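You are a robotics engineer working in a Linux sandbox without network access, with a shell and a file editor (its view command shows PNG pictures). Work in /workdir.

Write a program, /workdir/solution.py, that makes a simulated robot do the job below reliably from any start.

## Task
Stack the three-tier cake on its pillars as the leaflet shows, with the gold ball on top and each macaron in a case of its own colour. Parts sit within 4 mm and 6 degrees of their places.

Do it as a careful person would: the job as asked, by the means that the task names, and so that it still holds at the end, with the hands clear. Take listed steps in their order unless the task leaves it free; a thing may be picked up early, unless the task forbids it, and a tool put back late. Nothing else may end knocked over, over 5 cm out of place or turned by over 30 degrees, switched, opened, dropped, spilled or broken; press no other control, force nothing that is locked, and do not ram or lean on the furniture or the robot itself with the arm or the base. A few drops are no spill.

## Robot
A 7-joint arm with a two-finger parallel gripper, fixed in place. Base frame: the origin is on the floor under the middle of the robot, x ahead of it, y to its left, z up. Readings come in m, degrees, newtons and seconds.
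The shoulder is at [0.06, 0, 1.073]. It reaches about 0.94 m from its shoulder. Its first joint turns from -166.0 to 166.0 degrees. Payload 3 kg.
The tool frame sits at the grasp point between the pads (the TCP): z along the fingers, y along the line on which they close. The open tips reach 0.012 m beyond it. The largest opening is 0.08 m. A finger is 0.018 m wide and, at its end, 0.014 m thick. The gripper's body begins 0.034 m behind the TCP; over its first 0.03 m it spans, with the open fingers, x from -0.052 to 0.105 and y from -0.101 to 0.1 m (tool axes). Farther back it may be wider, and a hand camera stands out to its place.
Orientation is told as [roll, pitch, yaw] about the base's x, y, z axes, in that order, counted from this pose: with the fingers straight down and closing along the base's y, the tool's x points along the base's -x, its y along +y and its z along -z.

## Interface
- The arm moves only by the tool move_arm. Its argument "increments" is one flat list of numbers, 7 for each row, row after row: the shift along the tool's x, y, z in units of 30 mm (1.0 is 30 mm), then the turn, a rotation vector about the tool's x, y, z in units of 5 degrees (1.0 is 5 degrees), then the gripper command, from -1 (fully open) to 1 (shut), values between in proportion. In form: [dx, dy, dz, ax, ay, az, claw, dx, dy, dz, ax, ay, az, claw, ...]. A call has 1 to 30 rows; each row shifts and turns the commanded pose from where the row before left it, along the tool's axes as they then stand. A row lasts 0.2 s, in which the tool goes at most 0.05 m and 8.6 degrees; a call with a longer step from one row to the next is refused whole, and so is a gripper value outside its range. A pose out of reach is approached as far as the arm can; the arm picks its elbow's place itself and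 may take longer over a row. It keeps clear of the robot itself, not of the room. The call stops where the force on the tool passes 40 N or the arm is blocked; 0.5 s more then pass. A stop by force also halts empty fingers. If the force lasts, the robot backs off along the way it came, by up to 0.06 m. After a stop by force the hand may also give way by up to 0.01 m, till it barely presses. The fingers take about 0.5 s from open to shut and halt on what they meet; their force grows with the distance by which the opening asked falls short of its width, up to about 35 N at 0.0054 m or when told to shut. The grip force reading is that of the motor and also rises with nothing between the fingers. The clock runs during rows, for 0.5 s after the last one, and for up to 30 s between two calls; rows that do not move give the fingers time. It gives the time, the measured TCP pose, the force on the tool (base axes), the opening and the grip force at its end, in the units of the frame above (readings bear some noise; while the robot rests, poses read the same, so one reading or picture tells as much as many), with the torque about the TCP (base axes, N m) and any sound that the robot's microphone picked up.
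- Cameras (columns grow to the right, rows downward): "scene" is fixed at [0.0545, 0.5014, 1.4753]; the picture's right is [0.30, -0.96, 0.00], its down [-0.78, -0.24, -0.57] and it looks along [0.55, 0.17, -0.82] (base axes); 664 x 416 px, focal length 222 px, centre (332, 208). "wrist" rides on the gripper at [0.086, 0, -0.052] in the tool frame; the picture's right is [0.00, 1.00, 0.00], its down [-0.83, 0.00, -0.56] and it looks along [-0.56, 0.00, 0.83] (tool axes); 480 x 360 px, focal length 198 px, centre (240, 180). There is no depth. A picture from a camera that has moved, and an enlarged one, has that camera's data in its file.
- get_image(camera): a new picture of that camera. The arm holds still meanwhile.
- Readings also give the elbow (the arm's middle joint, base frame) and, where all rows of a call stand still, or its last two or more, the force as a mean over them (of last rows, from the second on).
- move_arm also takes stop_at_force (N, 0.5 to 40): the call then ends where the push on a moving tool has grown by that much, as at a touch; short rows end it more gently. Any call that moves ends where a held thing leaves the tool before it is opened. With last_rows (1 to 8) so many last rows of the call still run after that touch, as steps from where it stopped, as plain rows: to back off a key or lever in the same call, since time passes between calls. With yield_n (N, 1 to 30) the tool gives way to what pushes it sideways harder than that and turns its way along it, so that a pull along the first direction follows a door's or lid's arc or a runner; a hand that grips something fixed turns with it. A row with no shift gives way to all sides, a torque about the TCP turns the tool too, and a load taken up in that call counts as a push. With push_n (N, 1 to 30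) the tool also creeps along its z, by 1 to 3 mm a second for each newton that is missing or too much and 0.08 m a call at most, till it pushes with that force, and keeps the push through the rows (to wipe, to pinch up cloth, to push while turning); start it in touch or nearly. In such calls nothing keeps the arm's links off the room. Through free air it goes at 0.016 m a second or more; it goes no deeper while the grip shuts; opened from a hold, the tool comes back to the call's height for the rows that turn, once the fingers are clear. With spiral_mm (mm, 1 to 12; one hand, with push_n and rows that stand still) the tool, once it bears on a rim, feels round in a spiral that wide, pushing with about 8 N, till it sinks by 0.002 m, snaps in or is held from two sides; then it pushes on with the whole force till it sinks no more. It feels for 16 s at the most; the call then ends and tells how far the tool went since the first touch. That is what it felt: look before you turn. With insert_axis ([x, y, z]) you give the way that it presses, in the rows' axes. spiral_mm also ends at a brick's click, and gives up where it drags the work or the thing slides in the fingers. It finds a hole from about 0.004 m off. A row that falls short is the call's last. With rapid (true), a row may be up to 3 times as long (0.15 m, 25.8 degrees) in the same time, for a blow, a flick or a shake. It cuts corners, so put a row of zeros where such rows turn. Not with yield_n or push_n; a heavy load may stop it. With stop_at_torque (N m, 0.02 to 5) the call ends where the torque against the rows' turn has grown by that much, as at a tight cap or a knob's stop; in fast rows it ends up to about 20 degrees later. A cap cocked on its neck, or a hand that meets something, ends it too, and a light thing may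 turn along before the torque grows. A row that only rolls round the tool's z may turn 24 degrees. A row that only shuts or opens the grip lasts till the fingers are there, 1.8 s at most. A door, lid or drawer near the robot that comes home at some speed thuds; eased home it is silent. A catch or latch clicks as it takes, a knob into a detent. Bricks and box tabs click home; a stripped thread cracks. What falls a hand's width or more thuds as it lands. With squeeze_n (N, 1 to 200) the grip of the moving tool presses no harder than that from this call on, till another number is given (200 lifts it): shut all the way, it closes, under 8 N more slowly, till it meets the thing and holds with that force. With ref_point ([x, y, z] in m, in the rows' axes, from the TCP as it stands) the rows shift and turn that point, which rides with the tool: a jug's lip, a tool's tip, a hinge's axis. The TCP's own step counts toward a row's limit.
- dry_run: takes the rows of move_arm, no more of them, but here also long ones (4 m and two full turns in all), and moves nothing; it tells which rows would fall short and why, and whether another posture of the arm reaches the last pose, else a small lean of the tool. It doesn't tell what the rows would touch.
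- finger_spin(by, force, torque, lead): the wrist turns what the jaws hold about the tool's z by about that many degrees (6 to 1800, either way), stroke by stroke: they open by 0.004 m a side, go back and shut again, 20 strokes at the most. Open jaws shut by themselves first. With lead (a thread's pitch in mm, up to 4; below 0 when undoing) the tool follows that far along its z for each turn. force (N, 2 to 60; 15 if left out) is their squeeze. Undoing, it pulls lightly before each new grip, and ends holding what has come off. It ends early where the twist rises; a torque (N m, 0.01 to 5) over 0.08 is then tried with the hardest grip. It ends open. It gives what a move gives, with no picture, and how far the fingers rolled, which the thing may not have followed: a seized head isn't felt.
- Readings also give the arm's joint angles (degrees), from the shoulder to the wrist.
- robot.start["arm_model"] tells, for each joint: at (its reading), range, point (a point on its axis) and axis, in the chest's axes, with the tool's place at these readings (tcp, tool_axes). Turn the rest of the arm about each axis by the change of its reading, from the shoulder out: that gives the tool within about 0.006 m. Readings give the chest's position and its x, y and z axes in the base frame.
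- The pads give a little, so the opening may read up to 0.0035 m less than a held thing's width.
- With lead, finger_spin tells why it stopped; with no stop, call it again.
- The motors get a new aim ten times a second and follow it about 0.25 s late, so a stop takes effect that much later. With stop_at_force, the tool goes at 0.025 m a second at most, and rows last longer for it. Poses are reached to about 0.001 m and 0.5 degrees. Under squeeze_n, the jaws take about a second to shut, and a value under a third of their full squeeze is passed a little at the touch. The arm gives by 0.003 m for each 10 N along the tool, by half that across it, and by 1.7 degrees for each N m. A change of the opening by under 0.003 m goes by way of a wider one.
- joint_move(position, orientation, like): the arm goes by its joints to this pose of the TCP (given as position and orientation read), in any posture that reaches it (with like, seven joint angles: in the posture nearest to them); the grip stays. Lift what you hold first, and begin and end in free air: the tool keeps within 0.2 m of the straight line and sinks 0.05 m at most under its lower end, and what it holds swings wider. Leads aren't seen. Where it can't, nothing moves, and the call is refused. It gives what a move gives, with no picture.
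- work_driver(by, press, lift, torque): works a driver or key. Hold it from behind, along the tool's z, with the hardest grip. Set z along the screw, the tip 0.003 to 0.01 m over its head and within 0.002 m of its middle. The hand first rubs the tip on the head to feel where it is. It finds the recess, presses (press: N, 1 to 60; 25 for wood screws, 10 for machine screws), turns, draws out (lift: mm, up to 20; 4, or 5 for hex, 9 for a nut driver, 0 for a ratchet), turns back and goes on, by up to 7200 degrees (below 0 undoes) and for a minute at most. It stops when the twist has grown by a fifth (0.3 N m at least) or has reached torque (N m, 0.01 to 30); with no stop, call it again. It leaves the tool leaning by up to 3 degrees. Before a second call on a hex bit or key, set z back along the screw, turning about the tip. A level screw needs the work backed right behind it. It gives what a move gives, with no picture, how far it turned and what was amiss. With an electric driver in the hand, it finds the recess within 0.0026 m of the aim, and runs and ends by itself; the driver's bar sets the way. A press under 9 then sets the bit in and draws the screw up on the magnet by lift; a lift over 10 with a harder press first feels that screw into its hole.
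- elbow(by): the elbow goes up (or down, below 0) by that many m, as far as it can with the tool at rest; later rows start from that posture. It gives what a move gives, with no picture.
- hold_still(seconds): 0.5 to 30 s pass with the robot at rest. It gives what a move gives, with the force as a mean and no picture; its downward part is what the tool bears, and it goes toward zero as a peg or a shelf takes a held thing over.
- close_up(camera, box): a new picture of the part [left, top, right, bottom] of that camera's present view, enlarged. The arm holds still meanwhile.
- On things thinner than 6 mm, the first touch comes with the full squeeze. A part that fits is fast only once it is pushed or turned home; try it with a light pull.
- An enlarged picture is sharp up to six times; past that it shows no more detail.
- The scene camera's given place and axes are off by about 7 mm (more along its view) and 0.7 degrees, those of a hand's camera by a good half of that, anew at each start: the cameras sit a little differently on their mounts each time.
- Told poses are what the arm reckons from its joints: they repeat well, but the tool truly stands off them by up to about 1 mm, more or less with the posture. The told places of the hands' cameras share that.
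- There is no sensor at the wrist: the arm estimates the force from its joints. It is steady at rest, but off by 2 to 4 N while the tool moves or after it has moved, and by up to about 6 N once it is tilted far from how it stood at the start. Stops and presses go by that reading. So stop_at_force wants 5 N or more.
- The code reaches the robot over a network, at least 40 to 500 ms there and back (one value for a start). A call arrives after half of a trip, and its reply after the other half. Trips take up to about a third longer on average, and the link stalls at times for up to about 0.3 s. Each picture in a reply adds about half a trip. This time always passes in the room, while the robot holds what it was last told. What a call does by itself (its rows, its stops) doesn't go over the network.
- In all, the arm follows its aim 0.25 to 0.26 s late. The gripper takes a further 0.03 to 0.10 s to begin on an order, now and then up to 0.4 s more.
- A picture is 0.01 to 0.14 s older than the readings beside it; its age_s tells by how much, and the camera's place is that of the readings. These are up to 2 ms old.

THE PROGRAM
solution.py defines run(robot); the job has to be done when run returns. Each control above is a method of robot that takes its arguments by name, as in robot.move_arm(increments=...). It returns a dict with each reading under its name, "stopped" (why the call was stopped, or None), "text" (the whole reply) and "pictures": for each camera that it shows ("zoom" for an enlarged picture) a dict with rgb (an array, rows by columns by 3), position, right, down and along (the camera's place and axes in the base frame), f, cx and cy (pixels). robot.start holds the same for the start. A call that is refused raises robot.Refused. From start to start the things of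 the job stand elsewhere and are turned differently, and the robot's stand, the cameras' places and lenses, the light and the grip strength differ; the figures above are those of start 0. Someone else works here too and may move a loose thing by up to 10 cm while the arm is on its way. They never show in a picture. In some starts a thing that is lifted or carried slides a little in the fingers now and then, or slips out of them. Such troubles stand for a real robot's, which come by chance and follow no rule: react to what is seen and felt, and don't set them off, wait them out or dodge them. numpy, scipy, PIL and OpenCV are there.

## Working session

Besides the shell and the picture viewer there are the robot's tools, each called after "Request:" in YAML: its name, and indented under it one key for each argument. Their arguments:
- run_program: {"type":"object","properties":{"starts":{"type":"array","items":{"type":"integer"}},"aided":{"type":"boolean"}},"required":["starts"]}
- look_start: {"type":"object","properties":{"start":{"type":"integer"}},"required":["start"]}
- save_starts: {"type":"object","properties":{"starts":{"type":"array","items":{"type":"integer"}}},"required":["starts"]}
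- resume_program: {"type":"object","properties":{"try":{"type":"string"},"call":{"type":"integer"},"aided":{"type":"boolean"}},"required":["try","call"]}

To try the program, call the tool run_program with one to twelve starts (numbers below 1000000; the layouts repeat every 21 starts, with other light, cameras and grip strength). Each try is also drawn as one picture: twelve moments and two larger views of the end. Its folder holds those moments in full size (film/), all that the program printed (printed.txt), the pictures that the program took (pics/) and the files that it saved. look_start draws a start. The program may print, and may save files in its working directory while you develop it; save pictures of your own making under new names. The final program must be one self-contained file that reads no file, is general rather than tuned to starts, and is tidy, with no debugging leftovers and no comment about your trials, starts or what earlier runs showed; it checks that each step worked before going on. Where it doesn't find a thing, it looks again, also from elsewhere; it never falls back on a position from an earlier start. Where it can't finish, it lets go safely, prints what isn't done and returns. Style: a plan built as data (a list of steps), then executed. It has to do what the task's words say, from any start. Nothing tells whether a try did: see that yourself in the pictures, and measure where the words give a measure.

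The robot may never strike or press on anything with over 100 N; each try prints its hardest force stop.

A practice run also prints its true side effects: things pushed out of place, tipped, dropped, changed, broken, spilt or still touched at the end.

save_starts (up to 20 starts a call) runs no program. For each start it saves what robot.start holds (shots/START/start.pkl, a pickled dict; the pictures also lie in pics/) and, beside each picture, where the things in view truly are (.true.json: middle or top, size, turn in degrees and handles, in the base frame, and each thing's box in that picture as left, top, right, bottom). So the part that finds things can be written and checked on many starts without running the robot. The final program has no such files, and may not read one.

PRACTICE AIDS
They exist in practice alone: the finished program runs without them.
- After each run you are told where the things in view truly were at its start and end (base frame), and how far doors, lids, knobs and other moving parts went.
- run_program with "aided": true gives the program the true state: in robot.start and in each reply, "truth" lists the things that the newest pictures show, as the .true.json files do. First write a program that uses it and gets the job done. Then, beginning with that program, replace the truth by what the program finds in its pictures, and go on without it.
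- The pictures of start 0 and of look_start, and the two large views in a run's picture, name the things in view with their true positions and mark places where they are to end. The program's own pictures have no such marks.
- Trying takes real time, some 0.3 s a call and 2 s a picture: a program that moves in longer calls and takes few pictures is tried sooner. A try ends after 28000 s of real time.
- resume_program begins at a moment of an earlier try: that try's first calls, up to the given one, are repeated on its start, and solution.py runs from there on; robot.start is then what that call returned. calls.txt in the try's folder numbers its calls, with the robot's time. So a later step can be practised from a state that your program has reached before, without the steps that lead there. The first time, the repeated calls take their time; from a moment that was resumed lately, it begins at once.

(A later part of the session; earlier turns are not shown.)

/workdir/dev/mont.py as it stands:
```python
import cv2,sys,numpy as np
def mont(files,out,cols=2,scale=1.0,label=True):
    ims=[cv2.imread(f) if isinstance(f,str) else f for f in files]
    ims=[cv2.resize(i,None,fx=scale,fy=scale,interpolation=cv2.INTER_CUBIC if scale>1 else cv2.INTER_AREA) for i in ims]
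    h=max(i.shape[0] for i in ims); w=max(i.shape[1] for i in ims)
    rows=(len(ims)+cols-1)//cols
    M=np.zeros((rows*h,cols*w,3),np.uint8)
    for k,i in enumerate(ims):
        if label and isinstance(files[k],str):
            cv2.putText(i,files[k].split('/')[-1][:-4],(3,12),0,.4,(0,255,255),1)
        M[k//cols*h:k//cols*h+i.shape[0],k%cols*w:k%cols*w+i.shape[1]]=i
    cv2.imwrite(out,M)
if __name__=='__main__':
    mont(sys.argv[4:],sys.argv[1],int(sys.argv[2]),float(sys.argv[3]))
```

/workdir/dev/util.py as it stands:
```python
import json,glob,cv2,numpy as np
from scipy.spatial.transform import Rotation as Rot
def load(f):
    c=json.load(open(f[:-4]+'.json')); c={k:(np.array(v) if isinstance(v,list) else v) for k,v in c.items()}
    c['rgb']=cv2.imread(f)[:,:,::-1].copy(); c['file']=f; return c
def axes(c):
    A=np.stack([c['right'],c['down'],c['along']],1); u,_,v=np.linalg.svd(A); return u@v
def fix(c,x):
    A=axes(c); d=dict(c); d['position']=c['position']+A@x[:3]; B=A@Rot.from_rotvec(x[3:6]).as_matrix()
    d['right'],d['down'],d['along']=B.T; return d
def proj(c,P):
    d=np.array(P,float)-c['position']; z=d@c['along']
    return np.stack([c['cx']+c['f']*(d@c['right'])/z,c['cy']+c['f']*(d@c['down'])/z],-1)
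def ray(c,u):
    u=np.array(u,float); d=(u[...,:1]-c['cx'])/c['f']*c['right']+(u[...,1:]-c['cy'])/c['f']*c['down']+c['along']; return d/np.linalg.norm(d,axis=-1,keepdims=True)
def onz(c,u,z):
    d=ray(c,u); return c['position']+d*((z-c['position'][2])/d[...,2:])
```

```bash
cd /workdir && cat src/40_find.py src/50_scene.py src/60_hand.py
```

```text
# ----------------------------------------------------------------------------------------- finders

def chart_below(view, height, step=0.002):
    """A map of what a view shows steeply enough."""
    drop = view.pose.p[2] - height
    return Map(flat(view.pose.p) + height * Z, min(1.2 * drop + 0.03, 0.55), step)


def spot_cake(view, counter):
    """Where a large blue disc stands on gold, roughly."""
    chart = Map(flat(SHOULDER) + (counter + 0.05) * Z, 1.0, 0.005)
    blue, shown = chart.draw(view, "blue")
    gold = chart.draw(view, "gold")[0] * shown
    score = np.minimum(chart.mean(blue * shown > 0.5, 0, 0.08), 1.5 * chart.mean(gold > 0.5, 0.095, 0.16))
    return [flat(p) + counter * Z for p, _ in chart.peaks([score], 0.22, 0.3, 1)]


def spot_sockets(tier, view, chart, least=0.45):
    """Poses at which a tier's four dark sockets show on a map at the height of its top."""
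    light, shown = chart.draw(view, "light")
    inner, outer = tier.ring
    darkness = np.tanh(2 * (chart.mean(light, inner, outer + 0.002) - chart.mean(light, 0, inner - 0.003))) * shown
    darkness = cv2.GaussianBlur(np.sqrt(np.maximum(darkness, 0)), (0, 0), 0.0012 / chart.step)
    yaws = range(0, 90, 3)
    scores = [np.prod([chart.fetched(darkness, turn(Z, yaw) @ socket) for socket in tier.sockets], axis=0) ** 0.5
              for yaw in yaws]
    return [upright(p - tier.height * Z, yaws[k]) for p, k in chart.peaks(scores, least, 0.08, 2)]


def spot_discs(view, colour, height, radius, cake):
    """Where patches of a colour and size lie off the cake board."""
    chart = chart_below(view, height)
    tint = np.prod(chart.draw(view, colour), axis=0) * (np.linalg.norm(flat(chart.points - cake.p), axis=2) > BOTTOM.BOARD + 0.004)
    score = chart.mean(tint, 0, radius) - 2.4 * chart.mean(tint, 1.7 * radius + 0.01, 1.7 * radius + 0.018)
    return [p for p, _ in chart.peaks([score], 0.3, 2.6 * radius, 16)]


def spot_rack(view, counter):
    chart = chart_below(view, counter + 0.025, 0.004)
    wood = np.prod(chart.draw(view, "wood"), axis=0)
    length, width, _ = np.subtract(RACK.HIGH, RACK.LOW)
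    yaws = range(0, 180, 4)
    scores = [2.2 * chart.bar(wood, yaw, length, width) - 2.0 * chart.bar(wood, yaw, length + 0.04, width + 0.04) for yaw in yaws]
    return [upright(flat(p) + counter * Z, yaws[k]) for p, k in chart.peaks(scores, 0.25, 0.15, 2)]


def measure_rack(view, guess, solids):
    """The rack's pose, turned so that its row of gold pillars is where the picture has it."""
    gauge = Gauge(RACK, [view], solids)
    start = gauge.search(guess, (span(9, 3), span(9, 3), [0], [0], [0], span(6, 2)), 0.003)
    pose, support = gauge.fit(guess, (10, 10, 0, 0, 0, 6), start=start)

    def gold_row(candidate):
        tops = np.array([(candidate @ place)(z * Z) for shape, place in RACK.stock() if shape is SHORT for z in (0.07, 0.08, 0.09)])
        return view.sample("yellow", view.project(tops)).mean()

    return max((pose, pose @ upright(np.zeros(3), 180)), key=gold_row), support


def measure_loose(shape, views, guess, solids, reach=0.009):
    """Measures a part that rests near a guessed pose."""
    gauge, shifts = Gauge(shape, views, solids), span(reach * 1e3, 1.5)
    start = gauge.search(guess, (shifts, shifts, [0], [0], [0], [0]), 0.0015)
    if isinstance(shape, Tier):
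        return gauge.fit(guess, (10, 10, 1, 0.7, 0.7, 4 * (len(shape.sockets) > 1)), start=start)
    return gauge.fit(guess, (10, 10, 2.5, 5, 5, 5), start=start)


def measure_ball(views, centre, solids):
    """Measures a ball that lies on its stick, whichever way that points."""
    axes = turn(Y, 74.0)
    guess, gauge = Pose(centre - axes @ BALL.middle, axes), Gauge(BALL, views, solids)
    poses = [guess.turned(turn(Z, yaw), centre) for yaw in range(0, 360, 20)]
    starts = [gauge.search(pose, (span(4, 2), span(4, 2), [0], [0], [0], span(10, 2.5)), 0.0015) for pose in poses]
    ranked = sorted((gauge.changed(pose, start) for pose, start in zip(poses, starts)), key=gauge.contrast)
    return max((gauge.fit(pose, (10, 10, 2.5, 4, 4, 8)) for pose in ranked[-2:]), key=lambda found: found[1])


def measure_feet(tier, views, pose, solids):
    """The tier's pose, turned to where low views show its feet."""
    gauge = Gauge(Feet(tier), views, solids)
    guess = max((pose @ upright(np.zeros(3), yaw) for yaw in np.arange(-45, 45, 2.0)), key=lambda p: gauge.contrast(p, 0.001))
    seen, support = gauge.fit(guess, (0.7, 0.7, 0.5, 0, 0, 3), (0.0015, 0.0008))
    return pose @ upright(np.zeros(3), seen.yaw - pose.yaw), support


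def landmarks(views):
    """Points in space of the features that two views share."""
    sift, seen, points = cv2.SIFT_create(1500, contrastThreshold=0.015), [], [np.zeros((0, 3))]
    for view in views:
        grey, free = (cv2.resize(np.uint8(image), None, fx=2, fy=2, interpolation=cv2.INTER_CUBIC)
                      for image in (view.rgb.mean(axis=2), view.channel("free")))
        keys, marks = sift.detectAndCompute(grey, free)
        if len(keys) > 10:
            seen.append((view.pose.p, view.ray((np.array([key.pt for key in keys]) - 0.5) / 2), marks))
    for (a, rays_a, marks_a), (b, rays_b, marks_b) in itertools.combinations(seen, 2):
        pairs = np.array([(m.queryIdx, m.trainIdx) for m, n in cv2.BFMatcher().knnMatch(marks_a, marks_b, k=2)
                          if m.distance < 0.8 * n.distance], int).reshape(-1, 2)
        u, v = rays_a[pairs[:, 0]], rays_b[pairs[:, 1]]
        normal = np.cross(u, v)
        size = np.maximum(np.sum(normal * normal, axis=1), 1e-9)
        s, t = (np.sum(np.cross(b - a, ray) * normal, axis=1) / size for ray in (v, u))
        p, q = a + s[:, None] * u, b + t[:, None] * v
        points.append(((p + q) / 2)[(np.linalg.norm(p - q, axis=1) < 0.003) & (size > 0.02) & (s > 0.1) & (t > 0.1)])
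    return np.vstack(points)


def find_leaflet(views, cake):
    """The pose of the steep, printed sheet behind the cake, or None."""
    points = landmarks(views)
    points = points[(points[:, 2] > cake.p[2] + 0.025) & (np.linalg.norm(flat(points - cake.p), axis=1) > 0.17)]
    if len(points) < 40:
        return None
    a, b, c = points[np.random.default_rng(0).integers(len(points), size=(3, 1500))]
    normals = unit(np.cross(b - a, c - a))
    on_plane = np.abs(normals @ points.T - np.sum(normals * a, axis=1)[:, None]) < 0.004
    points = points[on_plane[np.argmax(on_plane.sum(axis=1) * (np.linalg.norm(flat(normals), axis=1) > 0.6))]]
    if len(points) < 40:
        return None
    middle = points.mean(axis=0)
    normal = np.linalg.svd(points - middle, full_matrices=False)[2][2]
    normal = normal * np.sign(normal @ (SHOULDER - middle))
    along = unit(np.cross(Z, normal))
    up = np.cross(normal, along)
    guess = Pose(middle - up * (middle[2] - cake.p[2]) / up[2], np.column_stack([along, up, normal]))
    gauge = Gauge(LEAFLET, views, frame=guess.R)
    return gauge.changed(guess, gauge.search(guess, (span(120, 2), [0], [0], [0], [0], [0]), 0.004))


def calibrate(lens, views, cake):
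    """Finds how the hand camera sits, and with it the bottom tier, from views of the sockets."""
    traces, clear = [], 0
    for view in views:
        gauge = Gauge(SOCKETS, [view])
        for rough in spot_sockets(BOTTOM, view, Map(cake(BOTTOM.height * Z), 0.1, 0.001), 0.2)[:1]:
            rough = upright(rough.p, cake.yaw + wrap(rough.yaw - cake.yaw, 90))
            seen, support = gauge.fit(rough, (9, 9, 9, 1, 1, 3), (0.002, 0.0012, 0.0007))
            if support > 0.7:
                traces, clear = traces + [(edge, trace(edge, seen, 0.0006)) for edge in gauge.edges(seen)], clear + 1
    if clear < 4:
        raise Trouble("the bottom tier's sockets aren't clear in the pictures")

    def apply(values):
        lens.mount = Pose(values[:3] / 1e3, turn(values[3:6]))
        return upright(cake.p + values[6:9] / 1e3, cake.yaw + values[9])

    doubt, values = np.array([4, 4, 6, 0.4, 0.4, 0.4, 50, 50, 50, 10]), np.zeros(10)
    for near in (5.0, 0.4):
        values = least_squares(lambda v: np.r_[misses(apply(v), traces), 0.3 * v / doubt], values,
                               loss="soft_l1", f_scale=near).x
    if np.median(np.abs(misses(apply(values), traces))) > 0.4:
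        raise Trouble("the views of the bottom tier disagree")
    return apply(values)


def counter_colour(view, centre):
    points = np.vstack([circle(radius, 0.0, 120) for radius in np.arange(0.165, 0.25, 0.01)]) + centre
    pixels = view.project(points)
    u, v = pixels[view.shows(pixels)].round().astype(int).T
    colours = view.rgb[v, u]
    colours = colours[colours.sum(axis=1) > np.percentile(colours.sum(axis=1), 35)]
    return np.float32(np.median(colours, axis=0))


def read_cases(view, cake):
    """The colour of each of the six cases and its place on the bottom tier; yellow is what is neither pink nor teal."""
    def tints(first):
        places = BOTTOM.CASE_CIRCLE * heading(first + 60.0 * np.arange(6)) + BOTTOM.CASE_FLOOR * Z
        pixels = view.project(cake(places[:, None] + circle(0.012, 0.0, 12)))
        return places, np.array([view.sample(colour, pixels).mean(axis=1) for colour in ("pink", "teal")])

    places, shares = max((tints(first) for first in (15.0, 45.0)), key=lambda found: found[1].sum())
    colours = [("pink", "teal")[share.argmax()] if share.max() > 0.3 else "yellow" for share in shares.T]
    if any(colours.count(colour) != 2 for colour in MACARONS):
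        raise Trouble("the cases' colours aren't clear")
    return list(zip(colours, places))


# ------------------------------------------------------------------------------------------- scene

class Scene:
    """What stands where. The first of the built and of the racked things carries the others."""

    def __init__(self, start):
        self.counter = USUAL_COUNTER_HEIGHT
        self.fixtures = [Drum(Pose(start["pictures"]["scene"]["position"]), 0.05, -0.02, 0.3)]
        self.built, self.racked, self.loose = [], [], []

    @property
    def cake(self):
        return self.built[0].pose

    def tier(self, shape):
        return next(thing for thing in self.built if thing.shape is shape)

    def solids(self, without=None):
        return self.fixtures + solids_of(thing for thing in self.built + self.racked + self.loose if thing is not without)

    def parts(self, shape):
        return [thing for thing in self.racked + self.loose if thing.shape is shape]

    def forget(self, thing):
        for group in (self.built, self.racked, self.loose):
            if thing in group:
                group.remove(thing)

    @staticmethod
    def carry(group, pose):
        change = pose @ group[0].pose.inverse
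        for thing in group:
            thing.pose = change @ thing.pose

    def note_rack(self, view):
        solids = self.fixtures + solids_of(self.built)
        for guess in spot_rack(view, self.counter):
            corners = guess(box_skin(*zip(RACK.LOW, RACK.HIGH), 1.0))
            if view.shows(view.project(corners)).all() and apart(guess.p, self.cake.p) > BOTTOM.BOARD + 0.03:
                pose, support = measure_rack(view, guess, solids)
                if support > 0.5 and self.racked:
                    self.carry(self.racked, pose)
                elif support > 0.5:
                    self.racked = [Thing(RACK, pose)] + [Thing(shape, pose @ place) for shape, place in RACK.stock()]

    def sightings(self, view):
        """The parts on the counter that a view shows."""
        solids = self.fixtures + solids_of(self.built + self.racked)

        def free(point):
            return apart(point, SHOULDER) < 0.98 and not hidden(point[None], view.pose.p, solids, 0.005)[0]

        def spots(colour, height, radius):
            return [flat(p) + self.counter * Z for p in spot_discs(view, colour, self.counter + height, radius, self.cake) if free(p)]

        found = [(MIDDLE, *measure_loose(MIDDLE, [view], pose, solids), 0.33)
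                 for pose in spot_sockets(MIDDLE, view, chart_below(view, self.counter + MIDDLE.height)) if free(pose(MIDDLE.middle))]
        found += [(TOP, *measure_loose(TOP, [view], upright(p), solids, 0.015), 0.45) for p in spots("blue", 0.05, 0.03)]
        for colour, shape in MACARONS.items():
            found += [(shape, *measure_loose(shape, [view], upright(p), solids), 0.33) for p in spots(colour, 0.018, 0.013)]
        found += [(BALL, *measure_ball([view], p + BALL.RADIUS * Z, solids), 0.7) for p in spots("gold", BALL.RADIUS, 0.011)]
        return [Thing(shape, pose) for shape, pose, support, least in sorted(found, key=lambda entry: entry[3] - entry[2])
                if support > least and view.shows(view.project(pose(shape.skin))).mean() > 0.85]

    def gone(self, thing, view):
        """Whether a view shows a thing's place plainly, but not the thing."""
        points, solids = thing.pose(thing.shape.skin), self.solids(thing)
        in_plain_view = (angle_between(view.pose.p - thing.middle, Z) < 40 and view.shows(view.project(points)).all()
                         and hidden(points, view.pose.p, solids).mean() < 0.3)
        return in_plain_view and Gauge(thing.shape, [view], solids).fit(thing.pose, (2, 2, 2, 2, 2, 2))[1] < 0.4

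    def note(self, view):
        """Brings the loose things and the rack up to date with a view; where two would overlap, the larger or newer counts."""
        self.note_rack(view)
        things = self.sightings(view) + [thing for thing in self.loose if not self.gone(thing, view)]
        self.loose = []
        for thing in sorted(things, key=lambda thing: not isinstance(thing.shape, Tier)):
            if clearance(thing.middle[None], solids_of(self.racked[:1] + self.loose)) > 0.006:
                self.loose.append(thing)

# -------------------------------------------------------------------------------------------- hand

class Hand:
    """Plans and makes the moves of the hand, its camera and what it holds, clear of the scene."""

    def __init__(self, robot, scene):
        self.robot, self.scene, self.arm = robot, scene, Arm(robot)
        self.lens = Lens(np.median(robot.start["pictures"]["wrist"]["rgb"].reshape(-1, 3), axis=0))
        self.held = None

    @property
    def load(self):
        """The held part where it is now; its pose in self.held is in the tool's frame."""
        return Thing(self.held.shape, self.arm.pose @ self.held.pose)

    def skin(self):
        load = [self.held.pose(self.held.shape.skin)] if self.held else []
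        return np.vstack([HAND_SKIN, finger_skin(self.arm.opening)] + load)

    def room(self, poses, skin, solids, floor=0.0):
        points = np.array([pose(skin) for pose in poses])
        return np.minimum(clearance(points, solids), points[..., 2].min(axis=1) - self.scene.counter - floor)

    def effort(self, poses, solids):
        """How awkward each pose is for the arm; infinite where it is out of reach or a link would hit something."""
        q, reached, links = self.arm.kinematics.solve(poses)
        gaps = np.minimum(clearance(links, solids, 0.12), links[..., 2].min(axis=1) - self.scene.counter)
        return np.where(reached & (gaps > Kinematics.LINK_RADIUS + 0.008), self.arm.kinematics.strain(q), np.inf)

    def rate(self, poses, opening, solids):
        """The cost of working in each pose with the fingers at an opening."""
        body, fingers = self.room(poses, HAND_SKIN, solids), self.room(poses, finger_skin(opening), solids)
        costs = np.where((body > 0.003) & (fingers > 0.001), 0.0, np.inf)
        clear = np.flatnonzero(np.isfinite(costs))
        if len(clear):
            costs[clear] += self.effort([poses[k] for k in clear], solids)
        leans = np.array([angle_between(pose.axis, -Z) for pose in poses])
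        return (costs + 3 * np.square(np.maximum(1 - body / 0.025, 0)) + 3 * np.square(np.maximum(1 - fingers / 0.008, 0))
                + np.square(leans / 45))

    def detour(self, poses):
        here = self.arm.aim
        return np.array([np.linalg.norm(pose.p - here.p) / 0.5 + abs(twist(pose) - twist(here)) / 300 for pose in poses])

    def routes(self, goal, margin):
        """Ways up, across and down that clear the scene, the lowest first."""
        start, skin, solids = self.arm.aim, self.skin(), self.scene.solids()
        ends = np.minimum(self.room([start, goal], skin, solids), margin) - 0.003
        direct = line(start, goal)
        distance, angle = start.gap(goal)
        floor, least = (0.0, ends.min()) if distance < 0.03 and angle < 15 else (0.03, margin)
        if self.room(direct, skin, solids, floor).min() > least:
            yield direct
        for height, pull in itertools.product(np.arange(min(start.p[2], goal.p[2]), CEILING + 0.02, 0.02), (0.0, 0.08, 0.18)):
            a, b = (end.shifted(max(height - end.p[2], 0) * Z - pull * unit(flat(end.p - SHOULDER))
                                * (apart(end.p, SHOULDER) > 0.45 + pull / 2)) for end in (start, goal))
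            legs = line(start, a), line(a, b), line(b, goal)
            if (self.room([a] + legs[1], skin, solids, 0.03).min() > margin
                    and all(self.room(leg, skin, solids).min() > end for leg, end in zip(legs[::2], ends))):
                yield legs[0] + legs[1] + legs[2]

    def travel(self, goal):
        speed, solids = self.held.shape.speed if self.held else Shape.speed, self.scene.solids()
        for margin in (0.02, 0.008):
            plausible = (path for path in self.routes(goal, margin) if np.isfinite(self.effort(path[::-2], solids)).all())
            for path in itertools.islice(plausible, 3):
                if self.arm.can_follow(path):
                    return self.arm.move(path, speed, rest=2)
        raise NoWay("there is no clear way to the next pose")

    def picture(self):
        return View(self.robot.get_image(camera="wrist")["pictures"]["wrist"], self.lens, self.arm.opening)

    def close_up(self, *things):
        """An enlarged picture of the part of the view that holds the things."""
        camera = self.arm.pose @ CAMERA @ self.lens.mount
        whole = self.robot.start["pictures"]["wrist"]
        size = np.array(whole["rgb"].shape[1::-1])
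        local = camera.inverse(np.vstack([thing.pose(thing.shape.skin) for thing in things]))
        pixels = np.clip(size / 2 + whole["f"] * local[:, :2] / np.maximum(local[:, 2:], 0.01), 0, size)
        margin = 0.014 * whole["f"] / max(np.median(local[:, 2]), 0.08)
        half = size / 2 * np.clip(((np.ptp(pixels, axis=0) + 2 * margin) / size).max(), 1 / 6, 1)
        centre = np.clip((pixels.min(axis=0) + pixels.max(axis=0)) / 2, half, size - half)
        reply = self.robot.close_up(camera="wrist", box=[int(round(v)) for v in (*(centre - half), *(centre + half))])
        return View(reply["pictures"]["zoom"], self.lens, self.arm.opening)

    def look_at(self, thing, distance=0.22, slant=18.0, avoid=None):
        """Brings the camera to where it has a free view of a thing, if asked from another side than before."""
        point, solids, poses, costs = thing.middle, self.scene.solids(), [], []
        for spin, off_axis, steeper, farther in itertools.product(range(-90, 200, 30), (12, 26, 42, 56), (-12, 0, 8), (1.0, 1.35)):
            yaw, angle = azimuth(point) + spin, slant + steeper
            back = np.cos(np.radians(angle)) * Z - np.sin(np.radians(angle)) * heading(yaw)
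            poses.append(camera_at(point + distance * farther * back, hand_axes(yaw, off_axis - angle)))
            costs.append(abs(steeper) * slant / 700 + farther + abs(off_axis - 26) / 50
                         + (2 * (angle_between(back, avoid - point) < 15) if avoid is not None else 0))
        costs = np.array(costs) + self.detour(poses)
        costs[(self.room(poses, self.skin(), solids) < 0.022) | (np.array([pose.p[2] for pose in poses]) > CEILING)] = np.inf
        order = [k for k in np.argsort(costs) if np.isfinite(costs[k])]
        marks, others = thing.pose(thing.shape.skin[::3]), self.scene.solids(thing)
        if order:
            costs[order] += self.effort([poses[k] for k in order], solids)
        order = [k for k in np.argsort(costs)[:60] if np.isfinite(costs[k])]
        for k in order:
            costs[k] += 6 * hidden(marks, poses[k](CAMERA.p), others).mean()
        self.travel_to_any([poses[k] for k in sorted(order, key=costs.__getitem__)[:5]])

    def travel_to_any(self, goals):
        """Goes to the first of the poses to which there is a way, and gives its number."""
        for number, goal in enumerate(goals):
            try:
                self.travel(goal)
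                return number
            except NoWay:
                continue
        raise NoWay("there is no clear way to the next pose")
```

```bash
cd /workdir && cat src/70_job.py; cat dev/trailer.py; cat dev/off.py; cat dev/build.sh; ls runs
```

```text
# -------------------------------------------------------------------------------------------- plan

@dataclass(frozen=True)
class Step:
    """Put a part on a tier: its seat is in that tier's frame, and it sinks into the seat by the depth."""
    label: str
    shape: Shape
    base: Tier
    seat: Pose
    depth: float


def make_plan(cases):
    """The leaflet's steps in their order."""
    long_depth, short_depth, cup_depth, stick_depth = 0.060, 0.050, 0.014, 0.040
    return [
        *(Step(f"{colour} macaron into case {k}", MACARONS[colour], BOTTOM, Pose(place), 0.006)
          for k, (colour, place) in enumerate(cases, 1)),
        *(Step(f"long pillar {k} into the bottom tier", LONG, BOTTOM, Pose(socket - long_depth * Z), long_depth)
          for k, socket in enumerate(BOTTOM.sockets, 1)),
        Step("middle tier onto the long pillars", MIDDLE, BOTTOM,
             Pose((BOTTOM.height - long_depth + LONG.length - cup_depth) * Z), cup_depth),
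        *(Step(f"short pillar {k} into the middle tier", SHORT, MIDDLE, Pose(socket - short_depth * Z), short_depth)
          for k, socket in enumerate(MIDDLE.sockets, 1)),
        Step("top tier onto the short pillars", TOP, MIDDLE,
             Pose((MIDDLE.height - short_depth + SHORT.length - cup_depth) * Z), cup_depth),
        Step("gold ball into the top tier", BALL, TOP, Pose((TOP.height - stick_depth) * Z), stick_depth),
    ]


def variants(shape, pose):
    return [pose @ upright(np.zeros(3), yaw) for yaw in shape.turns]


# --------------------------------------------------------------------------------------------- job

class Job:
    ATTEMPTS = 6

    def __init__(self, robot):
        self.robot, self.scene = robot, Scene(robot.start)
        self.hand = Hand(robot, self.scene)
        self.arm, self.portrait, self.origin = self.hand.arm, None, None

    # Finding things

    def view_from_above(self, point, height=0.46):
        """A wide view from over a point, or from as near to it as the arm gets."""
        direction = azimuth(point)
        self.hand.travel_to_any([
            camera_at(flat(SHOULDER) + radius * heading(direction) + (self.scene.counter + height) * Z, hand_axes(direction, 18))
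            for radius in np.clip(apart(point, SHOULDER), 0.3, 0.62) - np.array([0.0, 0.05, 0.1])])
        return self.hand.picture()

    def cake_guesses(self):
        for picture in self.robot.start["pictures"].values():
            yield from spot_cake(View(picture, Lens(np.median(picture["rgb"].reshape(-1, 3), axis=0))), self.scene.counter)
        for direction in (0, 45, 90, -45, -90):
            yield from spot_cake(self.view_from_above(SHOULDER + 0.5 * heading(direction)), self.scene.counter)

    def find_cake(self):
        """The bottom tier's rough pose, and an enlarged view of it from above."""
        for guess in self.cake_guesses():
            view = self.view_from_above(guess)
            for centre in spot_cake(view, self.scene.counter):
                self.hand.lens.white = counter_colour(view, centre)
                view = self.hand.close_up(Thing(BOTTOM, Pose(centre)))
                for pose in spot_sockets(BOTTOM, view, Map(centre + BOTTOM.height * Z, 0.12, 0.001), 0.25):
                    return pose, view
        raise Trouble("the bottom tier isn't in sight")

    def socket_views(self, cake):
        views = []
        for spin, pitch, back, height in ((0, 30, 0.0, 0.26), (0, -12, 0.22, 0.26), (0, 0, 0.09, 0.125), (-85, 10, 0.1, 0.26),
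                                          (-85, 0, 0.08, 0.125), (90, 10, 0.1, 0.26), (90, 0, 0.08, 0.125), (170, 0, 0.12, 0.2)):
            yaw = azimuth(cake.p) + spin
            try:
                self.hand.travel(camera_at(cake((BOTTOM.height + height) * Z) - back * heading(yaw), hand_axes(yaw, pitch)))
            except NoWay:
                continue
            views.append(self.hand.close_up(Thing(SOCKETS, cake)))
        return views

    def survey(self):
        """Calibrates the camera, notes what stands where, and gives the cases."""
        scene = self.scene
        cake, overhead = self.find_cake()
        scene.built = [Thing(BOTTOM, cake)]
        scene.built[0].pose = calibrate(self.hand.lens, self.socket_views(cake), cake)
        scene.counter = scene.cake.p[2]
        outward = heading(azimuth(scene.cake.p))
        views = [self.view_from_above(scene.cake.p + left * np.cross(Z, outward) + beyond * outward)
                 for left, beyond in ((0.28, 0.0), (0.1, 0.08), (-0.1, 0.08), (-0.27, 0.1), (-0.38, -0.08))]
        leaflet = find_leaflet(views, scene.cake)
        scene.fixtures += LEAFLET.solids(leaflet) if leaflet else []
        for note, view in itertools.product((scene.note_rack, scene.note), views):
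            note(view)
        return read_cases(overhead, scene.cake)

    def search(self, shape):
        """Looks over the counter, beginning near the hand, till a part of this shape is in sight."""
        around = azimuth(self.scene.cake.p)
        points = [SHOULDER + radius * heading(around + turn_by) for radius, step in ((0.62, 20), (0.4, 30))
                  for turn_by in span(60, step)]
        while points and not self.scene.parts(shape):
            points.sort(key=lambda point: -apart(point, self.arm.pose.p))
            try:
                self.scene.note(self.view_from_above(points.pop(), 0.4))
            except NoWay:
                continue
        if not self.scene.parts(shape):
            raise Trouble(f"no {shape.name} is in sight")

    def remeasure(self, thing, views, least=0.5):
        """Corrects a loose part's pose, and tells whether the last view still shows it there."""
        solids = self.scene.solids(thing)
        pose, _ = measure_loose(thing.shape, views, thing.pose, solids, 0.0045)
        if Gauge(thing.shape, views[-1:], solids).fit(pose, (1, 1, 1, 1, 1, 1), (0.0012,))[1] < least:
            return False
        thing.pose = pose
        return True

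    def locate(self, shape):
        """A part of this shape, measured from close by, and the view of it."""
        for _ in range(6):
            self.search(shape)
            guess = min(self.scene.parts(shape), key=lambda thing: apart(thing.middle, SHOULDER))
            self.hand.look_at(guess, 0.16 + shape.size)
            self.scene.note(self.hand.picture())
            for thing in self.scene.parts(shape):
                if apart(thing.middle, guess.middle) < 0.02:
                    view = self.hand.close_up(thing)
                    if self.remeasure(thing, [view]):
                        return thing, view
                    self.scene.forget(thing)
        raise Trouble(f"no {shape.name} is clear in the pictures")

    def find_feet(self, thing):
        """Turns the top tier's pose to where its feet are; only low views show them."""
        views = []
        for _ in range(3):
            self.hand.look_at(thing, 0.2, 76.0, views[-1].pose.p if views else None)
            views.append(self.hand.close_up(thing))
            thing.pose, support = measure_feet(thing.shape, views, thing.pose, self.scene.solids(thing))
            if support > 0.5 and len(views) > 1:
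                return
        raise Trouble("the top tier's feet aren't clear in the pictures")

    def track(self, base, view):
        """Corrects the pose of a tier of the cake by a view taken over it."""
        solids = self.scene.solids(base) + (self.hand.load.solids if self.hand.held else [])
        pose, support = Gauge(base.shape, [view], solids).fit(base.pose, (2.5, 2.5, 0.5, 0.2, 0.2, 1.0))
        return pose if support > 0.5 else base.pose

    # Picking up

    def grip_costs(self, thing, poses, opening):
        """The cost of each grip (rows) on the part in each of the poses (columns)."""
        hands = [pose @ grip for grip in thing.shape.grips for pose in poses]
        return self.hand.rate(hands, opening, self.scene.solids(thing)).reshape(-1, len(poses)), hands

    def choose_grips(self, thing, targets):
        """The grips, best first, by which a part can be taken and put in one of the target poses."""
        shape = thing.shape
        here, hands = self.grip_costs(thing, variants(shape, thing.pose), shape.opening)
        there = self.grip_costs(thing, targets, shape.release)[0].min(axis=1)
        costs = (here + there[:, None]).ravel() + 0.5 * self.hand.detour(hands)
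        return [thing.pose.inverse @ hands[k] for k in np.argsort(costs)[:6] if np.isfinite(costs[k])]

    def reach_for(self, thing, view, grips):
        """Brings the open fingers round a part, looking once more on the way."""
        shape, arm = thing.shape, self.arm

        def above(grip, height):
            return (thing.pose @ grip.shifted(shape.lead_in(grip))).shifted(height * thing.way_out)

        grip = grips[self.hand.travel_to_any([above(grip, shape.hover) for grip in grips])]
        arm.set_opening(shape.opening, squeeze_n=200)
        if not self.remeasure(thing, [view, self.hand.close_up(thing)], 0.4):
            raise Trouble("it is no longer where it was")
        arm.move([above(grip, shape.hover)])
        arm.feel_to(above(grip, 0.0))
        if isinstance(shape, UpperTier):
            arm.move([above(grip, 0.0)], rest=2)
            view = self.hand.picture()
            if Gauge(shape, [view]).fit(thing.pose, (1, 1, 1, 1, 1, 1), (0.0015,))[1] < 0.4:
                raise Trouble("it is no longer where it was")
            self.portrait = Portrait(view, shape, thing.pose)
            arm.feel_to(thing.pose @ grip, 0.01)

    def pick_up(self, thing):
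        """Shuts the fingers and lifts; a rim is first taken softly, so that the plate stays level."""
        shape, arm = thing.shape, self.arm
        in_hand = Thing(shape, arm.pose.inverse @ thing.pose)
        if isinstance(shape, UpperTier):
            arm.set_opening(0.0, squeeze_n=7)
            arm.move([arm.aim.shifted(0.002 * Z)], 0.02, rest=1)
        arm.squeeze(shape.squeeze)
        if not -0.006 < arm.opening - shape.width < 0.005:
            raise Trouble("the fingers didn't close on it")
        self.scene.forget(thing)
        self.hand.held, arm.held_width, self.origin = in_hand, arm.opening, thing
        arm.move([arm.aim.shifted(0.012 * thing.way_out)], 0.03)
        arm.move([arm.aim.shifted(0.033 * thing.way_out)], 0.06, rest=2)
        self.measure_held()

    def measure_held(self):
        """Corrects the pose of the part in the hand."""
        held, view = self.hand.held, self.hand.close_up(self.hand.load)
        gauge, guess = Gauge(held.shape, [view], frame=view.tool.R, pivot=held.pose.inverse.p), self.hand.load.pose
        if isinstance(held.shape, UpperTier):
            pose, support = self.portrait.fit(gauge, guess)
        else:
            pose, support = gauge.fit(guess, held.shape.play)
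            slid = gauge.changed(guess, gauge.search(guess, held.shape.slides, 0.001))
            other, other_support = gauge.fit(slid, held.shape.play)
            pose, support = (other, other_support) if other_support > support + 0.05 else (pose, support)
        if support > 0.45:
            held.pose = self.arm.pose.inverse @ pose

    # Putting down

    def hover_over(self, targets, height):
        """Takes the held part over the handiest of some poses, and gives that pose."""
        held = self.hand.held
        hands = [target @ held.pose.inverse for target in targets]
        costs = self.hand.rate(hands, held.shape.release, self.scene.solids()) + 0.3 * self.hand.detour(hands)
        order = [k for k in np.argsort(costs)[:5] if np.isfinite(costs[k])]
        return targets[order[self.hand.travel_to_any([hands[k].shifted(height * Z) for k in order])]]

    def lower(self, target, depth):
        """Lowers the held part till it is in the target pose or meets something, and tells whether it is there."""
        arm, shape, goal = self.arm, self.hand.held.shape, target @ self.hand.held.pose.inverse
        arm.move([goal.shifted(max(arm.aim.p[2] - goal.p[2], depth + 0.008) * Z)], 0.06)
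        if arm.touch(goal.shifted((depth + 0.004) * Z), 7.0):
            return False
        if depth < 0.02:
            arm.touch(goal.shifted(-0.002 * Z), 7.0, 0.01)
            return arm.pose.p[2] - goal.p[2] < max(0.003, 0.3 * depth)
        arm.touch(goal.shifted((depth - 0.014) * Z), 7.0, 0.012)
        if arm.pose.p[2] - goal.p[2] > depth - 0.009:
            return False
        arm.set_opening(0.0, squeeze_n=4)
        arm.touch(goal, 7.0)
        return True

    def let_go(self):
        """Opens the fingers round the held part, draws them off, and gives the part."""
        arm, thing = self.arm, self.hand.load
        shape, grip = thing.shape, self.hand.held.pose.inverse
        self.hand.held, arm.held_width = None, 0.0
        outward = unit(flat(arm.aim.p - thing.pose.p)) * isinstance(shape, UpperTier)
        if outward.any():
            arm.squeeze(3)
            lean = np.degrees(np.arcsin(-arm.aim.axis @ outward))
            arm.move([arm.aim.turned(turn(np.cross(Z, outward), shape.lean - lean), arm.aim(0.004 * Z))], 0.03)
        arm.set_opening(shape.release, 0.0015 * outward)
        arm.move([arm.aim.shifted(thing.pose.R @ shape.lead_in(grip) + 0.001 * Z)], 0.02)
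        arm.move([arm.aim.shifted(0.012 * Z)], 0.04)
        arm.move([arm.aim.shifted(min(shape.hover, CEILING - arm.aim.p[2]) * Z)], 0.1)
        arm.set_opening(FULL_OPENING)
        return thing

    def place(self, step):
        """Puts the held part into its seat, feeling round for it if it meets an edge."""
        base, height = self.scene.tier(step.base), step.depth + step.shape.headroom
        seat = base.pose.inverse @ self.hover_over(variants(step.shape, base.pose @ step.seat), height)
        for nudge in np.vstack([np.zeros((2, 3)), circle(0.002, 0.0, 6)]):
            self.measure_held()
            target = (self.track(base, self.hand.close_up(base)) @ seat).shifted(nudge)
            if self.lower(target, step.depth):
                return self.let_go()
            self.arm.move([self.arm.aim.shifted(0.005 * Z), (target @ self.hand.held.pose.inverse).shifted(height * Z)], 0.06, rest=2)
        raise Trouble("it doesn't go into its seat")

    def check(self, step, thing):
        """Looks from up to three sides whether a part that was let go sits in its seat."""
        shape, seat = step.shape, self.scene.tier(step.base).pose @ step.seat
        self.scene.built.append(thing)
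        views = [self.hand.close_up(thing)]
        for _ in range(2):
            self.hand.look_at(thing, 0.14 + shape.size, 45.0, views[-1].pose.p)
            views.append(self.hand.close_up(thing))
            pose, support = Gauge(shape, views, self.scene.solids(thing)).fit(thing.pose, (3, 3, 3, 3, 3, 2))
            if support > 0.4:
                thing.pose = pose
                if np.abs(seat.inverse(thing.middle) - shape.middle).max() < 0.0035 and pose.lean < 5:
                    return
        self.scene.forget(thing)
        self.scene.loose.append(thing)
        raise Trouble("it doesn't sit right")

    def fetch(self, step):
        thing, view = self.locate(step.shape)
        if step.shape is TOP:
            self.find_feet(thing)
        grips = self.choose_grips(thing, variants(step.shape, self.scene.tier(step.base).pose @ step.seat))
        self.reach_for(thing, view, grips)
        self.pick_up(thing)

    def do(self, step):
        if not self.hand.held:
            self.fetch(step)
        self.check(step, self.place(step))

    def recover(self, trouble):
        if isinstance(trouble, Slipped):
            self.hand.held, self.arm.held_width = None, 0.0
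        if not self.hand.held:
            self.arm.set_opening(self.arm.opening + 0.004)
            self.arm.follow([self.arm.aim.shifted(min(0.06, CEILING - self.arm.aim.p[2]) * Z)], 0.06)
            self.arm.set_opening(FULL_OPENING)


def run(robot):
    job = Job(robot)
    plan = make_plan(job.survey())
    for step in plan:
        for _ in range(3):
            try:
                job.do(step)
                break
            except Trouble as reason:
                print(f"{step.label}: {reason}")
                job.recover(reason)
        else:
            if job.hand.held or step.shape not in MACARONS.values():
                return

# ======== dev logging ========
import time as _time, traceback as _tb, pickle as _pk
_LOG=open('log.txt','w'); _S={'truth':{}, 'n':0,'t':0}
np.set_printoptions(precision=1,suppress=True,linewidth=200)
_REC={'truth':[],'items':[]}
_vi=View.__init__
def _vinit(self,*a,**k): _vi(self,*a,**k); self.n=len(_REC['truth'])-1
View.__init__=_vinit
def _p(p): return (p.p.copy(),p.R.copy())
def _snap(h):
    sc=h.scene; g=lambda G:[(t.shape.name,_p(t.pose)) for t in G]
    return dict(counter=sc.counter,fixtures=[(type(f).__name__,dict(f.__dict__)) for f in sc.fixtures],built=g(sc.built),racked=g(sc.racked),loose=g(sc.loose),held=g([h.held]) if h.held else None,aim=_p(h.arm.aim),pose=_p(h.arm.pose),opening=h.arm.opening,white=h.lens.white,mount=_p(h.lens.mount),n=_S['n'],pic=len(_REC['truth'])-1)
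def _ser(x):
    if isinstance(x,View): return ('view',x.n,x.opening)
    if isinstance(x,Pose): return ('pose',_p(x))
    if isinstance(x,Thing): return ('thing',x.shape.name,_p(x.pose))
    if isinstance(x,Shape): return ('shape',x.name)
    if isinstance(x,Step): return ('step',x.label)
    if isinstance(x,(list,tuple)): return [_ser(y) for y in x]
    return x
def _log(*a): print(f"[{_S['n']} p{len(_REC['truth'])-1}]",*a,file=_LOG,flush=True)
def _f(p): return f"{p.p*1e3} yaw {p.yaw:.1f} lean {p.lean:.1f}"
def _h(p): return f"{p.p*1e3} r {apart(p.p,SHOULDER):.2f} twist {twist(p):.0f} lean {angle_between(p.axis,-Z):.0f}"
def _err(shape,pose):
    nm=shape.name.replace('gold ','chocolate '); c=pose(.036*Z) if shape is BALL else pose(shape.middle)
    T=[t for t in _S.get('now',[]) if t['name']==nm]
    if not T: return 'no truth'
    t=min(T,key=lambda t:np.linalg.norm(np.array(t['centre'])-c))
    return f"err {(c-t['centre'])*1e3} tilt {pose.lean:.1f}/{t['tilt']}"+(f" dyaw {wrap(pose.yaw-t['yaw']-45,90):.1f}" if isinstance(shape,Tier) else '')
class _Spy:
    def __init__(s,r): s._r=r; s.start=r.start; s.Refused=r.Refused
    def __getattr__(s,k):
        f=getattr(s._r,k)
        def g(**kw):
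            r=f(**kw); _S['n']+=1; _S['t']=r.get('time_s',_S['t'])
            if r.get('pictures'): _S['now']=r.get('truth',[]); _REC['truth'].append(_S['now'])
            if r.get('stopped'): _log('   stopped:',str(r['stopped'])[:110],r.get('ft_force'))
            snd=[l for l in r.get('text','').split('\n') if 'sound' in l.lower() or 'heard' in l.lower()]
            if snd and k!='dry_run': _log('   ',snd)
            if k=='dry_run' and 'would fall short' in r: _log('   dry:',r['text'][:200].replace('\n',' | '))
            _S['last']=r; _S['g']=r.get('grip_force',_S.get('g'))
            return r
        return g
def _wrap(cls,name,after):
    f=getattr(cls,name)
    def g(self,*a,**k):
        t=_time.process_time()
        h=getattr(self,'hand',self); item=dict(name=name,args=_ser(a),before=_snap(h))
        try: r=f(self,*a,**k)
        except Trouble as e:
            _log(name,'TROUBLE',type(e).__name__,e); item['trouble']=str(e); _REC['items'].append(item); raise
        if name!='travel': item.update(result=_ser(r),after=_snap(h),args_after=_ser(a)); _REC['items'].append(item)
        m=after(self,r,*a,**k)
        if m: _log(name,m,f'({_time.process_time()-t:.1f})')
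        return r
    setattr(cls,name,g)
_fit=Gauge.fit
def _gfit(self,*a,**k):
    r=_fit(self,*a,**k); _S.setdefault('sup',[]).append(round(r[1],2)); return r
Gauge.fit=_gfit
_pf=Portrait.fit
def _pfit(self,*a):
    r=_pf(self,*a); _S['sup'].append(round(r[1],2)); return r
Portrait.fit=_pfit
_wrap(Job,'survey',lambda s,r:f"cake {_f(s.scene.cake)} mount {s.hand.lens.mount.p*1e3} loose {sorted(t.shape.name[:4] for t in s.scene.loose)} racked {len(s.scene.racked)} fixtures {len(s.scene.fixtures)}")
_wrap(Job,'remeasure',lambda s,r,t,*a,**k:f"{t.shape.name} {r} {_S['sup'][-2:]} {_err(t.shape,t.pose)}")
_wrap(Job,'find_feet',lambda s,r,t:f"{_S['sup'][-2:]} {_err(t.shape,t.pose)}")
_wrap(Job,'choose_grips',lambda s,r,t,*a:f"{len(r)} {_h(t.pose@r[0]) if r else ''}")
_wrap(Job,'reach_for',lambda s,r,t,*a:f"{_S['sup'][-1]} F {s.arm.force}" if isinstance(t.shape,Tier) else None)
_wrap(Job,'measure_held',lambda s,r:f"{_S['sup'][-2:]} open {s.arm.opening*1e3:.1f} g{_S.get('g')} in hand {s.hand.held.middle*1e3} axis {np.degrees(np.arcsin(s.hand.held.pose.axis[:2]))} {_err(s.hand.held.shape,s.hand.load.pose)}")
_wrap(Job,'track',lambda s,r,b,v:f"{_S['sup'][-1]} moved {(r.p-b.pose.p)*1e3} {r.yaw-b.pose.yaw:.1f}")
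_wrap(Job,'lower',lambda s,r,t,d:f"{r} off {(s.hand.load.pose.p-t.p)*1e3} F {s.arm.force} hand {_h(s.arm.pose)}")
_wrap(Job,'check',lambda s,r,st,t:f"{_S['sup'][-1]} off seat {((s.scene.tier(st.base).pose@st.seat).inverse(t.middle)-t.shape.middle)*1e3} {_err(t.shape,t.pose)}")
_wrap(Hand,'travel',lambda *a,**k:None)
_wrap(Job,'locate',lambda *a,**k:None)
_wrap(Job,'let_go',lambda s,r:' '.join(f"{t['centre']} t{t['tilt']}" for t in _S['last'].get('truth',[]) if t['name']==r.shape.name.replace('gold ','chocolate ') and np.linalg.norm(t['centre']-r.middle)<.03))
_do=Job.do
def _jdo(self,step):
    _log('==',step.label)
    try: return _do(self,step)
    except Trouble as e: _log('TROUBLE',type(e).__name__,e); raise
Job.do=_jdo
_run=run
def run(robot):
    t=_time.time()
    try: _run(_Spy(robot))
    except Exception: print(_tb.format_exc()[-900:]); _log(_tb.format_exc())
    _REC['start']={k:v for k,v in robot.start.items() if k!='pictures'}; _pk.dump(_REC,open('rec.pkl','wb'))
    _log('end real',round(_time.time()-t),'cpu',round(_time.process_time()))
import sys,glob,json,time,pickle; sys.path.insert(0,'/workdir/dev')
for f in sorted(glob.glob('/workdir/src/[1-8]*.py')): exec(compile(open(f).read(),f,'exec'))
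import util
from mont import mont
np.set_printoptions(precision=4,suppress=True,linewidth=170)
def truth0(s): return json.load(open(f'/workdir/shots/{s}/pics/000_scene.true.json'))['things']
def canvas(view,scale=1): return cv2.resize(np.uint8(view.rgb[:,:,::-1]),None,fx=scale,fy=scale,interpolation=cv2.INTER_CUBIC)
def overlay(view,shape,pose,scale=1,col=(0,255,0),im=None,solids=()):
    if im is None: im=canvas(view,scale)
    for e in Gauge(shape,[view],solids).edges(pose):
        for u in view.project(pose(e.points)): cv2.circle(im,tuple(np.int32(((u+.5)*scale-.5)*8)),5,col,-1,cv2.LINE_AA,3)
    return im
def survey_views(s):
    cal=pickle.load(open('/workdir/dev/cals.pkl','rb'))[s]
    lens=Lens(cal[2]); lens.mount=Pose(cal[0],cal[1])
    fs=sorted(glob.glob(f'/workdir/runs/009_start{s}/pics/*.png'))
    V=[View(util.load(f),lens,.08) for f in fs[1:]]
    return V,upright(cal[3],cal[4])

SHAPES={s.name:s for s in [*MACARONS.values(),LONG,SHORT,BOTTOM,SOCKETS,MIDDLE,TOP,BALL,RACK]}
class Rec:
    def __init__(s,d):
        s.d=d; r=pickle.load(open(d+'/rec.pkl','rb')); s.items=r['items']; s.truth=r['truth']; s.start=r.get('start')
        s.files=[f for f in sorted(glob.glob(d+'/pics/*.png'),key=lambda f:int(f.split('/')[-1].split('_')[0])) if not f.split('/')[-1].startswith('000')]
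    def lens(s,snap):
        l=Lens(snap['white']); l.mount=Pose(*snap['mount']); return l
    def view(s,n,snap,opening=None): return View(util.load(s.files[n]),s.lens(snap),snap['opening'] if opening is None else opening)
    def un(s,x,snap):
        if isinstance(x,list): return [s.un(y,snap) for y in x]
        if isinstance(x,tuple):
            if x[0]=='view': return s.view(x[1],snap,x[2])
            if x[0]=='pose': return Pose(*x[1])
            if x[0]=='thing': return Thing(SHAPES[x[1]],Pose(*x[2]))
            if x[0]=='shape': return SHAPES[x[1]]
        return x
    def scene(s,snap):
        sc=Scene.__new__(Scene); sc.counter=snap['counter']; sc.fixtures=[]
        for k,d in snap['fixtures']:
            f=globals()[k].__new__(globals()[k]); f.__dict__.update(d); sc.fixtures.append(f)
        for g in ('built','racked','loose'): setattr(sc,g,[Thing(SHAPES[n],Pose(*p)) for n,p in snap[g]])
        return sc
    def true(s,n,shape,near):
        T=[t for t in s.truth[n] if t['name']==shape.name.replace('gold ','chocolate ')]
        return min(T,key=lambda t:np.linalg.norm(np.array(t['centre'])-near)) if T else None
def sheet(ims,cols,out='/tmp/m.png',scale=1):
    ims=[cv2.resize(i,None,fx=scale,fy=scale,interpolation=cv2.INTER_AREA) for i in ims]
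    while len(ims)%cols: ims.append(ims[0]*0)
    cv2.imwrite(out,np.vstack([np.hstack(ims[i:i+cols]) for i in range(0,len(ims),cols)]))
#!/bin/bash
# build.sh [extra dev files...]
cd /workdir; cat src/*.py "$@" > solution.py; python3 -m py_compile solution.py && wc -l solution.py
002_start3
003_start3
004_start0
005_start0
006_start0
006_start3
007_start3
008_start0
009_start0
009_start1
009_start2
009_start3
009_start4
009_start5
009_start6
009_start7
009_start8
009_start9
010_start3
011_start0
011_start5
012_start0
012_start1
012_start2
012_start3
012_start4
012_start5
012_start6
012_start7
012_start8
012_start9
013_start0
013_start3
013_start5
014_start3
014_start5
015_start0
015_start1
015_start3
015_start5
015_start7
015_start8
016_start1
016_start7
```

```bash
cd /workdir; cat /tmp/explore.py; ls runs/015_start0 runs/015_start0/film
```

```text
def run(robot):
    robot=_Spy(robot)
    job=Job(robot); job.survey(); sc=job.scene; h=job.hand; arm=job.arm
    def tr(shape):
        t=[t for t in _S['last']['truth'] if t['name']==shape.name]
        return t[0] if t else None
    def st(thing):
        t=tr(thing.shape); return f"o{arm.opening*1e3:.1f} g{_S['last'].get('grip_force')} z{t['centre'][2]*1e3:.0f} t{t['tilt']}"
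    shape=MIDDLE
    for lean,bite,phase,gap,up in ((30,.014,11.25,.0007,0),(33,.0145,11.25,.0007,0),(25,.0135,11.25,.0007,0),(30,.014,0,.0025,0),(33,.0145,0,.0025,0),(20,.013,0,.0025,0),(30,.014,11.25,.002,.003)):
        L_=[f'== {lean} {bite} {phase} {gap} {up}']
        try:
            thing,view=job.locate(shape)
            th=np.radians(lean); w=min((.003+bite*np.sin(th))/np.cos(th),.003*np.cos(th)+.016*np.sin(th))+(.0018 if not phase else 0)
            def g(side):
                axes=turn(X,-lean)@hand_axes(side); A=np.array([0,shape.rim-.003+(.0015 if not phase else 0),shape.RIM_TOP])
                return Pose(A+(w/2+.002-gap)*np.cross(X,axes[:,2])+(bite-FINGER_TIP)*axes[:,2],axes)
            hands=[thing.pose@upright(np.zeros(3),y+phase)@g(s) for y in np.arange(0,360,22.5) for s in (0,180)]
            c=h.rate([x.shifted(.002*unit(flat(x.p-thing.pose.p))+.006*Z) for x in hands],w,sc.solids(thing))+.3*h.detour(hands)
            k=np.argsort(c)[:5]; k=k[h.travel_to_any([hands[i].shifted(.07*Z) for i in k])]
            grip=thing.pose.inverse@hands[k]
            arm.set_opening(w+.004,squeeze_n=200)
            if not job.remeasure(thing,[view,h.close_up(thing)],.4): raise Trouble('moved')
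            goal=thing.pose@grip; out=unit(flat(goal.p-thing.pose.p)); back=.016*Z+(.016*np.tan(th)-.003)*out
            arm.move([goal.shifted(.054*Z+back)],.08); arm.touch(goal.shifted(back),7.)
            s1=arm.follow([goal],.01,stop_at_force=9.); arm.move([arm.aim],rest=2)
            L_.append(f'touch {bool(s1)} {(arm.pose.p-goal.p)[2]*1e3:.1f} F{arm.force} w{w*1e3:.1f}')
            base=arm.aim
            arm.squeeze(7); L_.append('soft '+st(thing))
            if up: arm.follow([base.shifted(up*Z)],.02,rest=1)
            arm.squeeze(200); L_.append('shut '+st(thing))
            arm.follow([base.shifted(.012*Z)],.02,rest=3); L_.append('lift '+st(thing))
            arm.follow([base.shifted(.026*Z)],.02,rest=10); L_.append('lift2 '+st(thing))
            if tr(shape)['tilt']<7:
                z0=tr(shape)['centre'][2]
                for q in (19,17,15,13,11):
                    arm.follow([arm.aim],rest=8,squeeze_n=q); L_.append(f'{q}: '+st(thing))
                    if tr(shape)['centre'][2]<z0-.008: break
            arm.touch(base,12.)
            arm.set_opening(w+.005)
            arm.follow([arm.aim.shifted(back),arm.aim.shifted(.054*Z+back)],.04); L_.append('away '+st(thing))
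            arm.set_opening(.08)
        except Trouble as e:
            L_.append(f'TROUBLE {e}'); job.recover(e)
        _log(' | '.join(L_))
    _pk.dump(_REC,open('rec.pkl','wb'))
runs/015_start0:
calls.txt
film
film.png
log.txt
pics
printed.txt
rec.pkl
solution.py

runs/015_start0/film:
00_0s.png
01_38s.png
02_76s.png
03_118s.png
04_169s.png
05_248s.png
06_309s.png
07_428s.png
08_588s.png
09_766s.png
10_850s.png
11_951s.png
```

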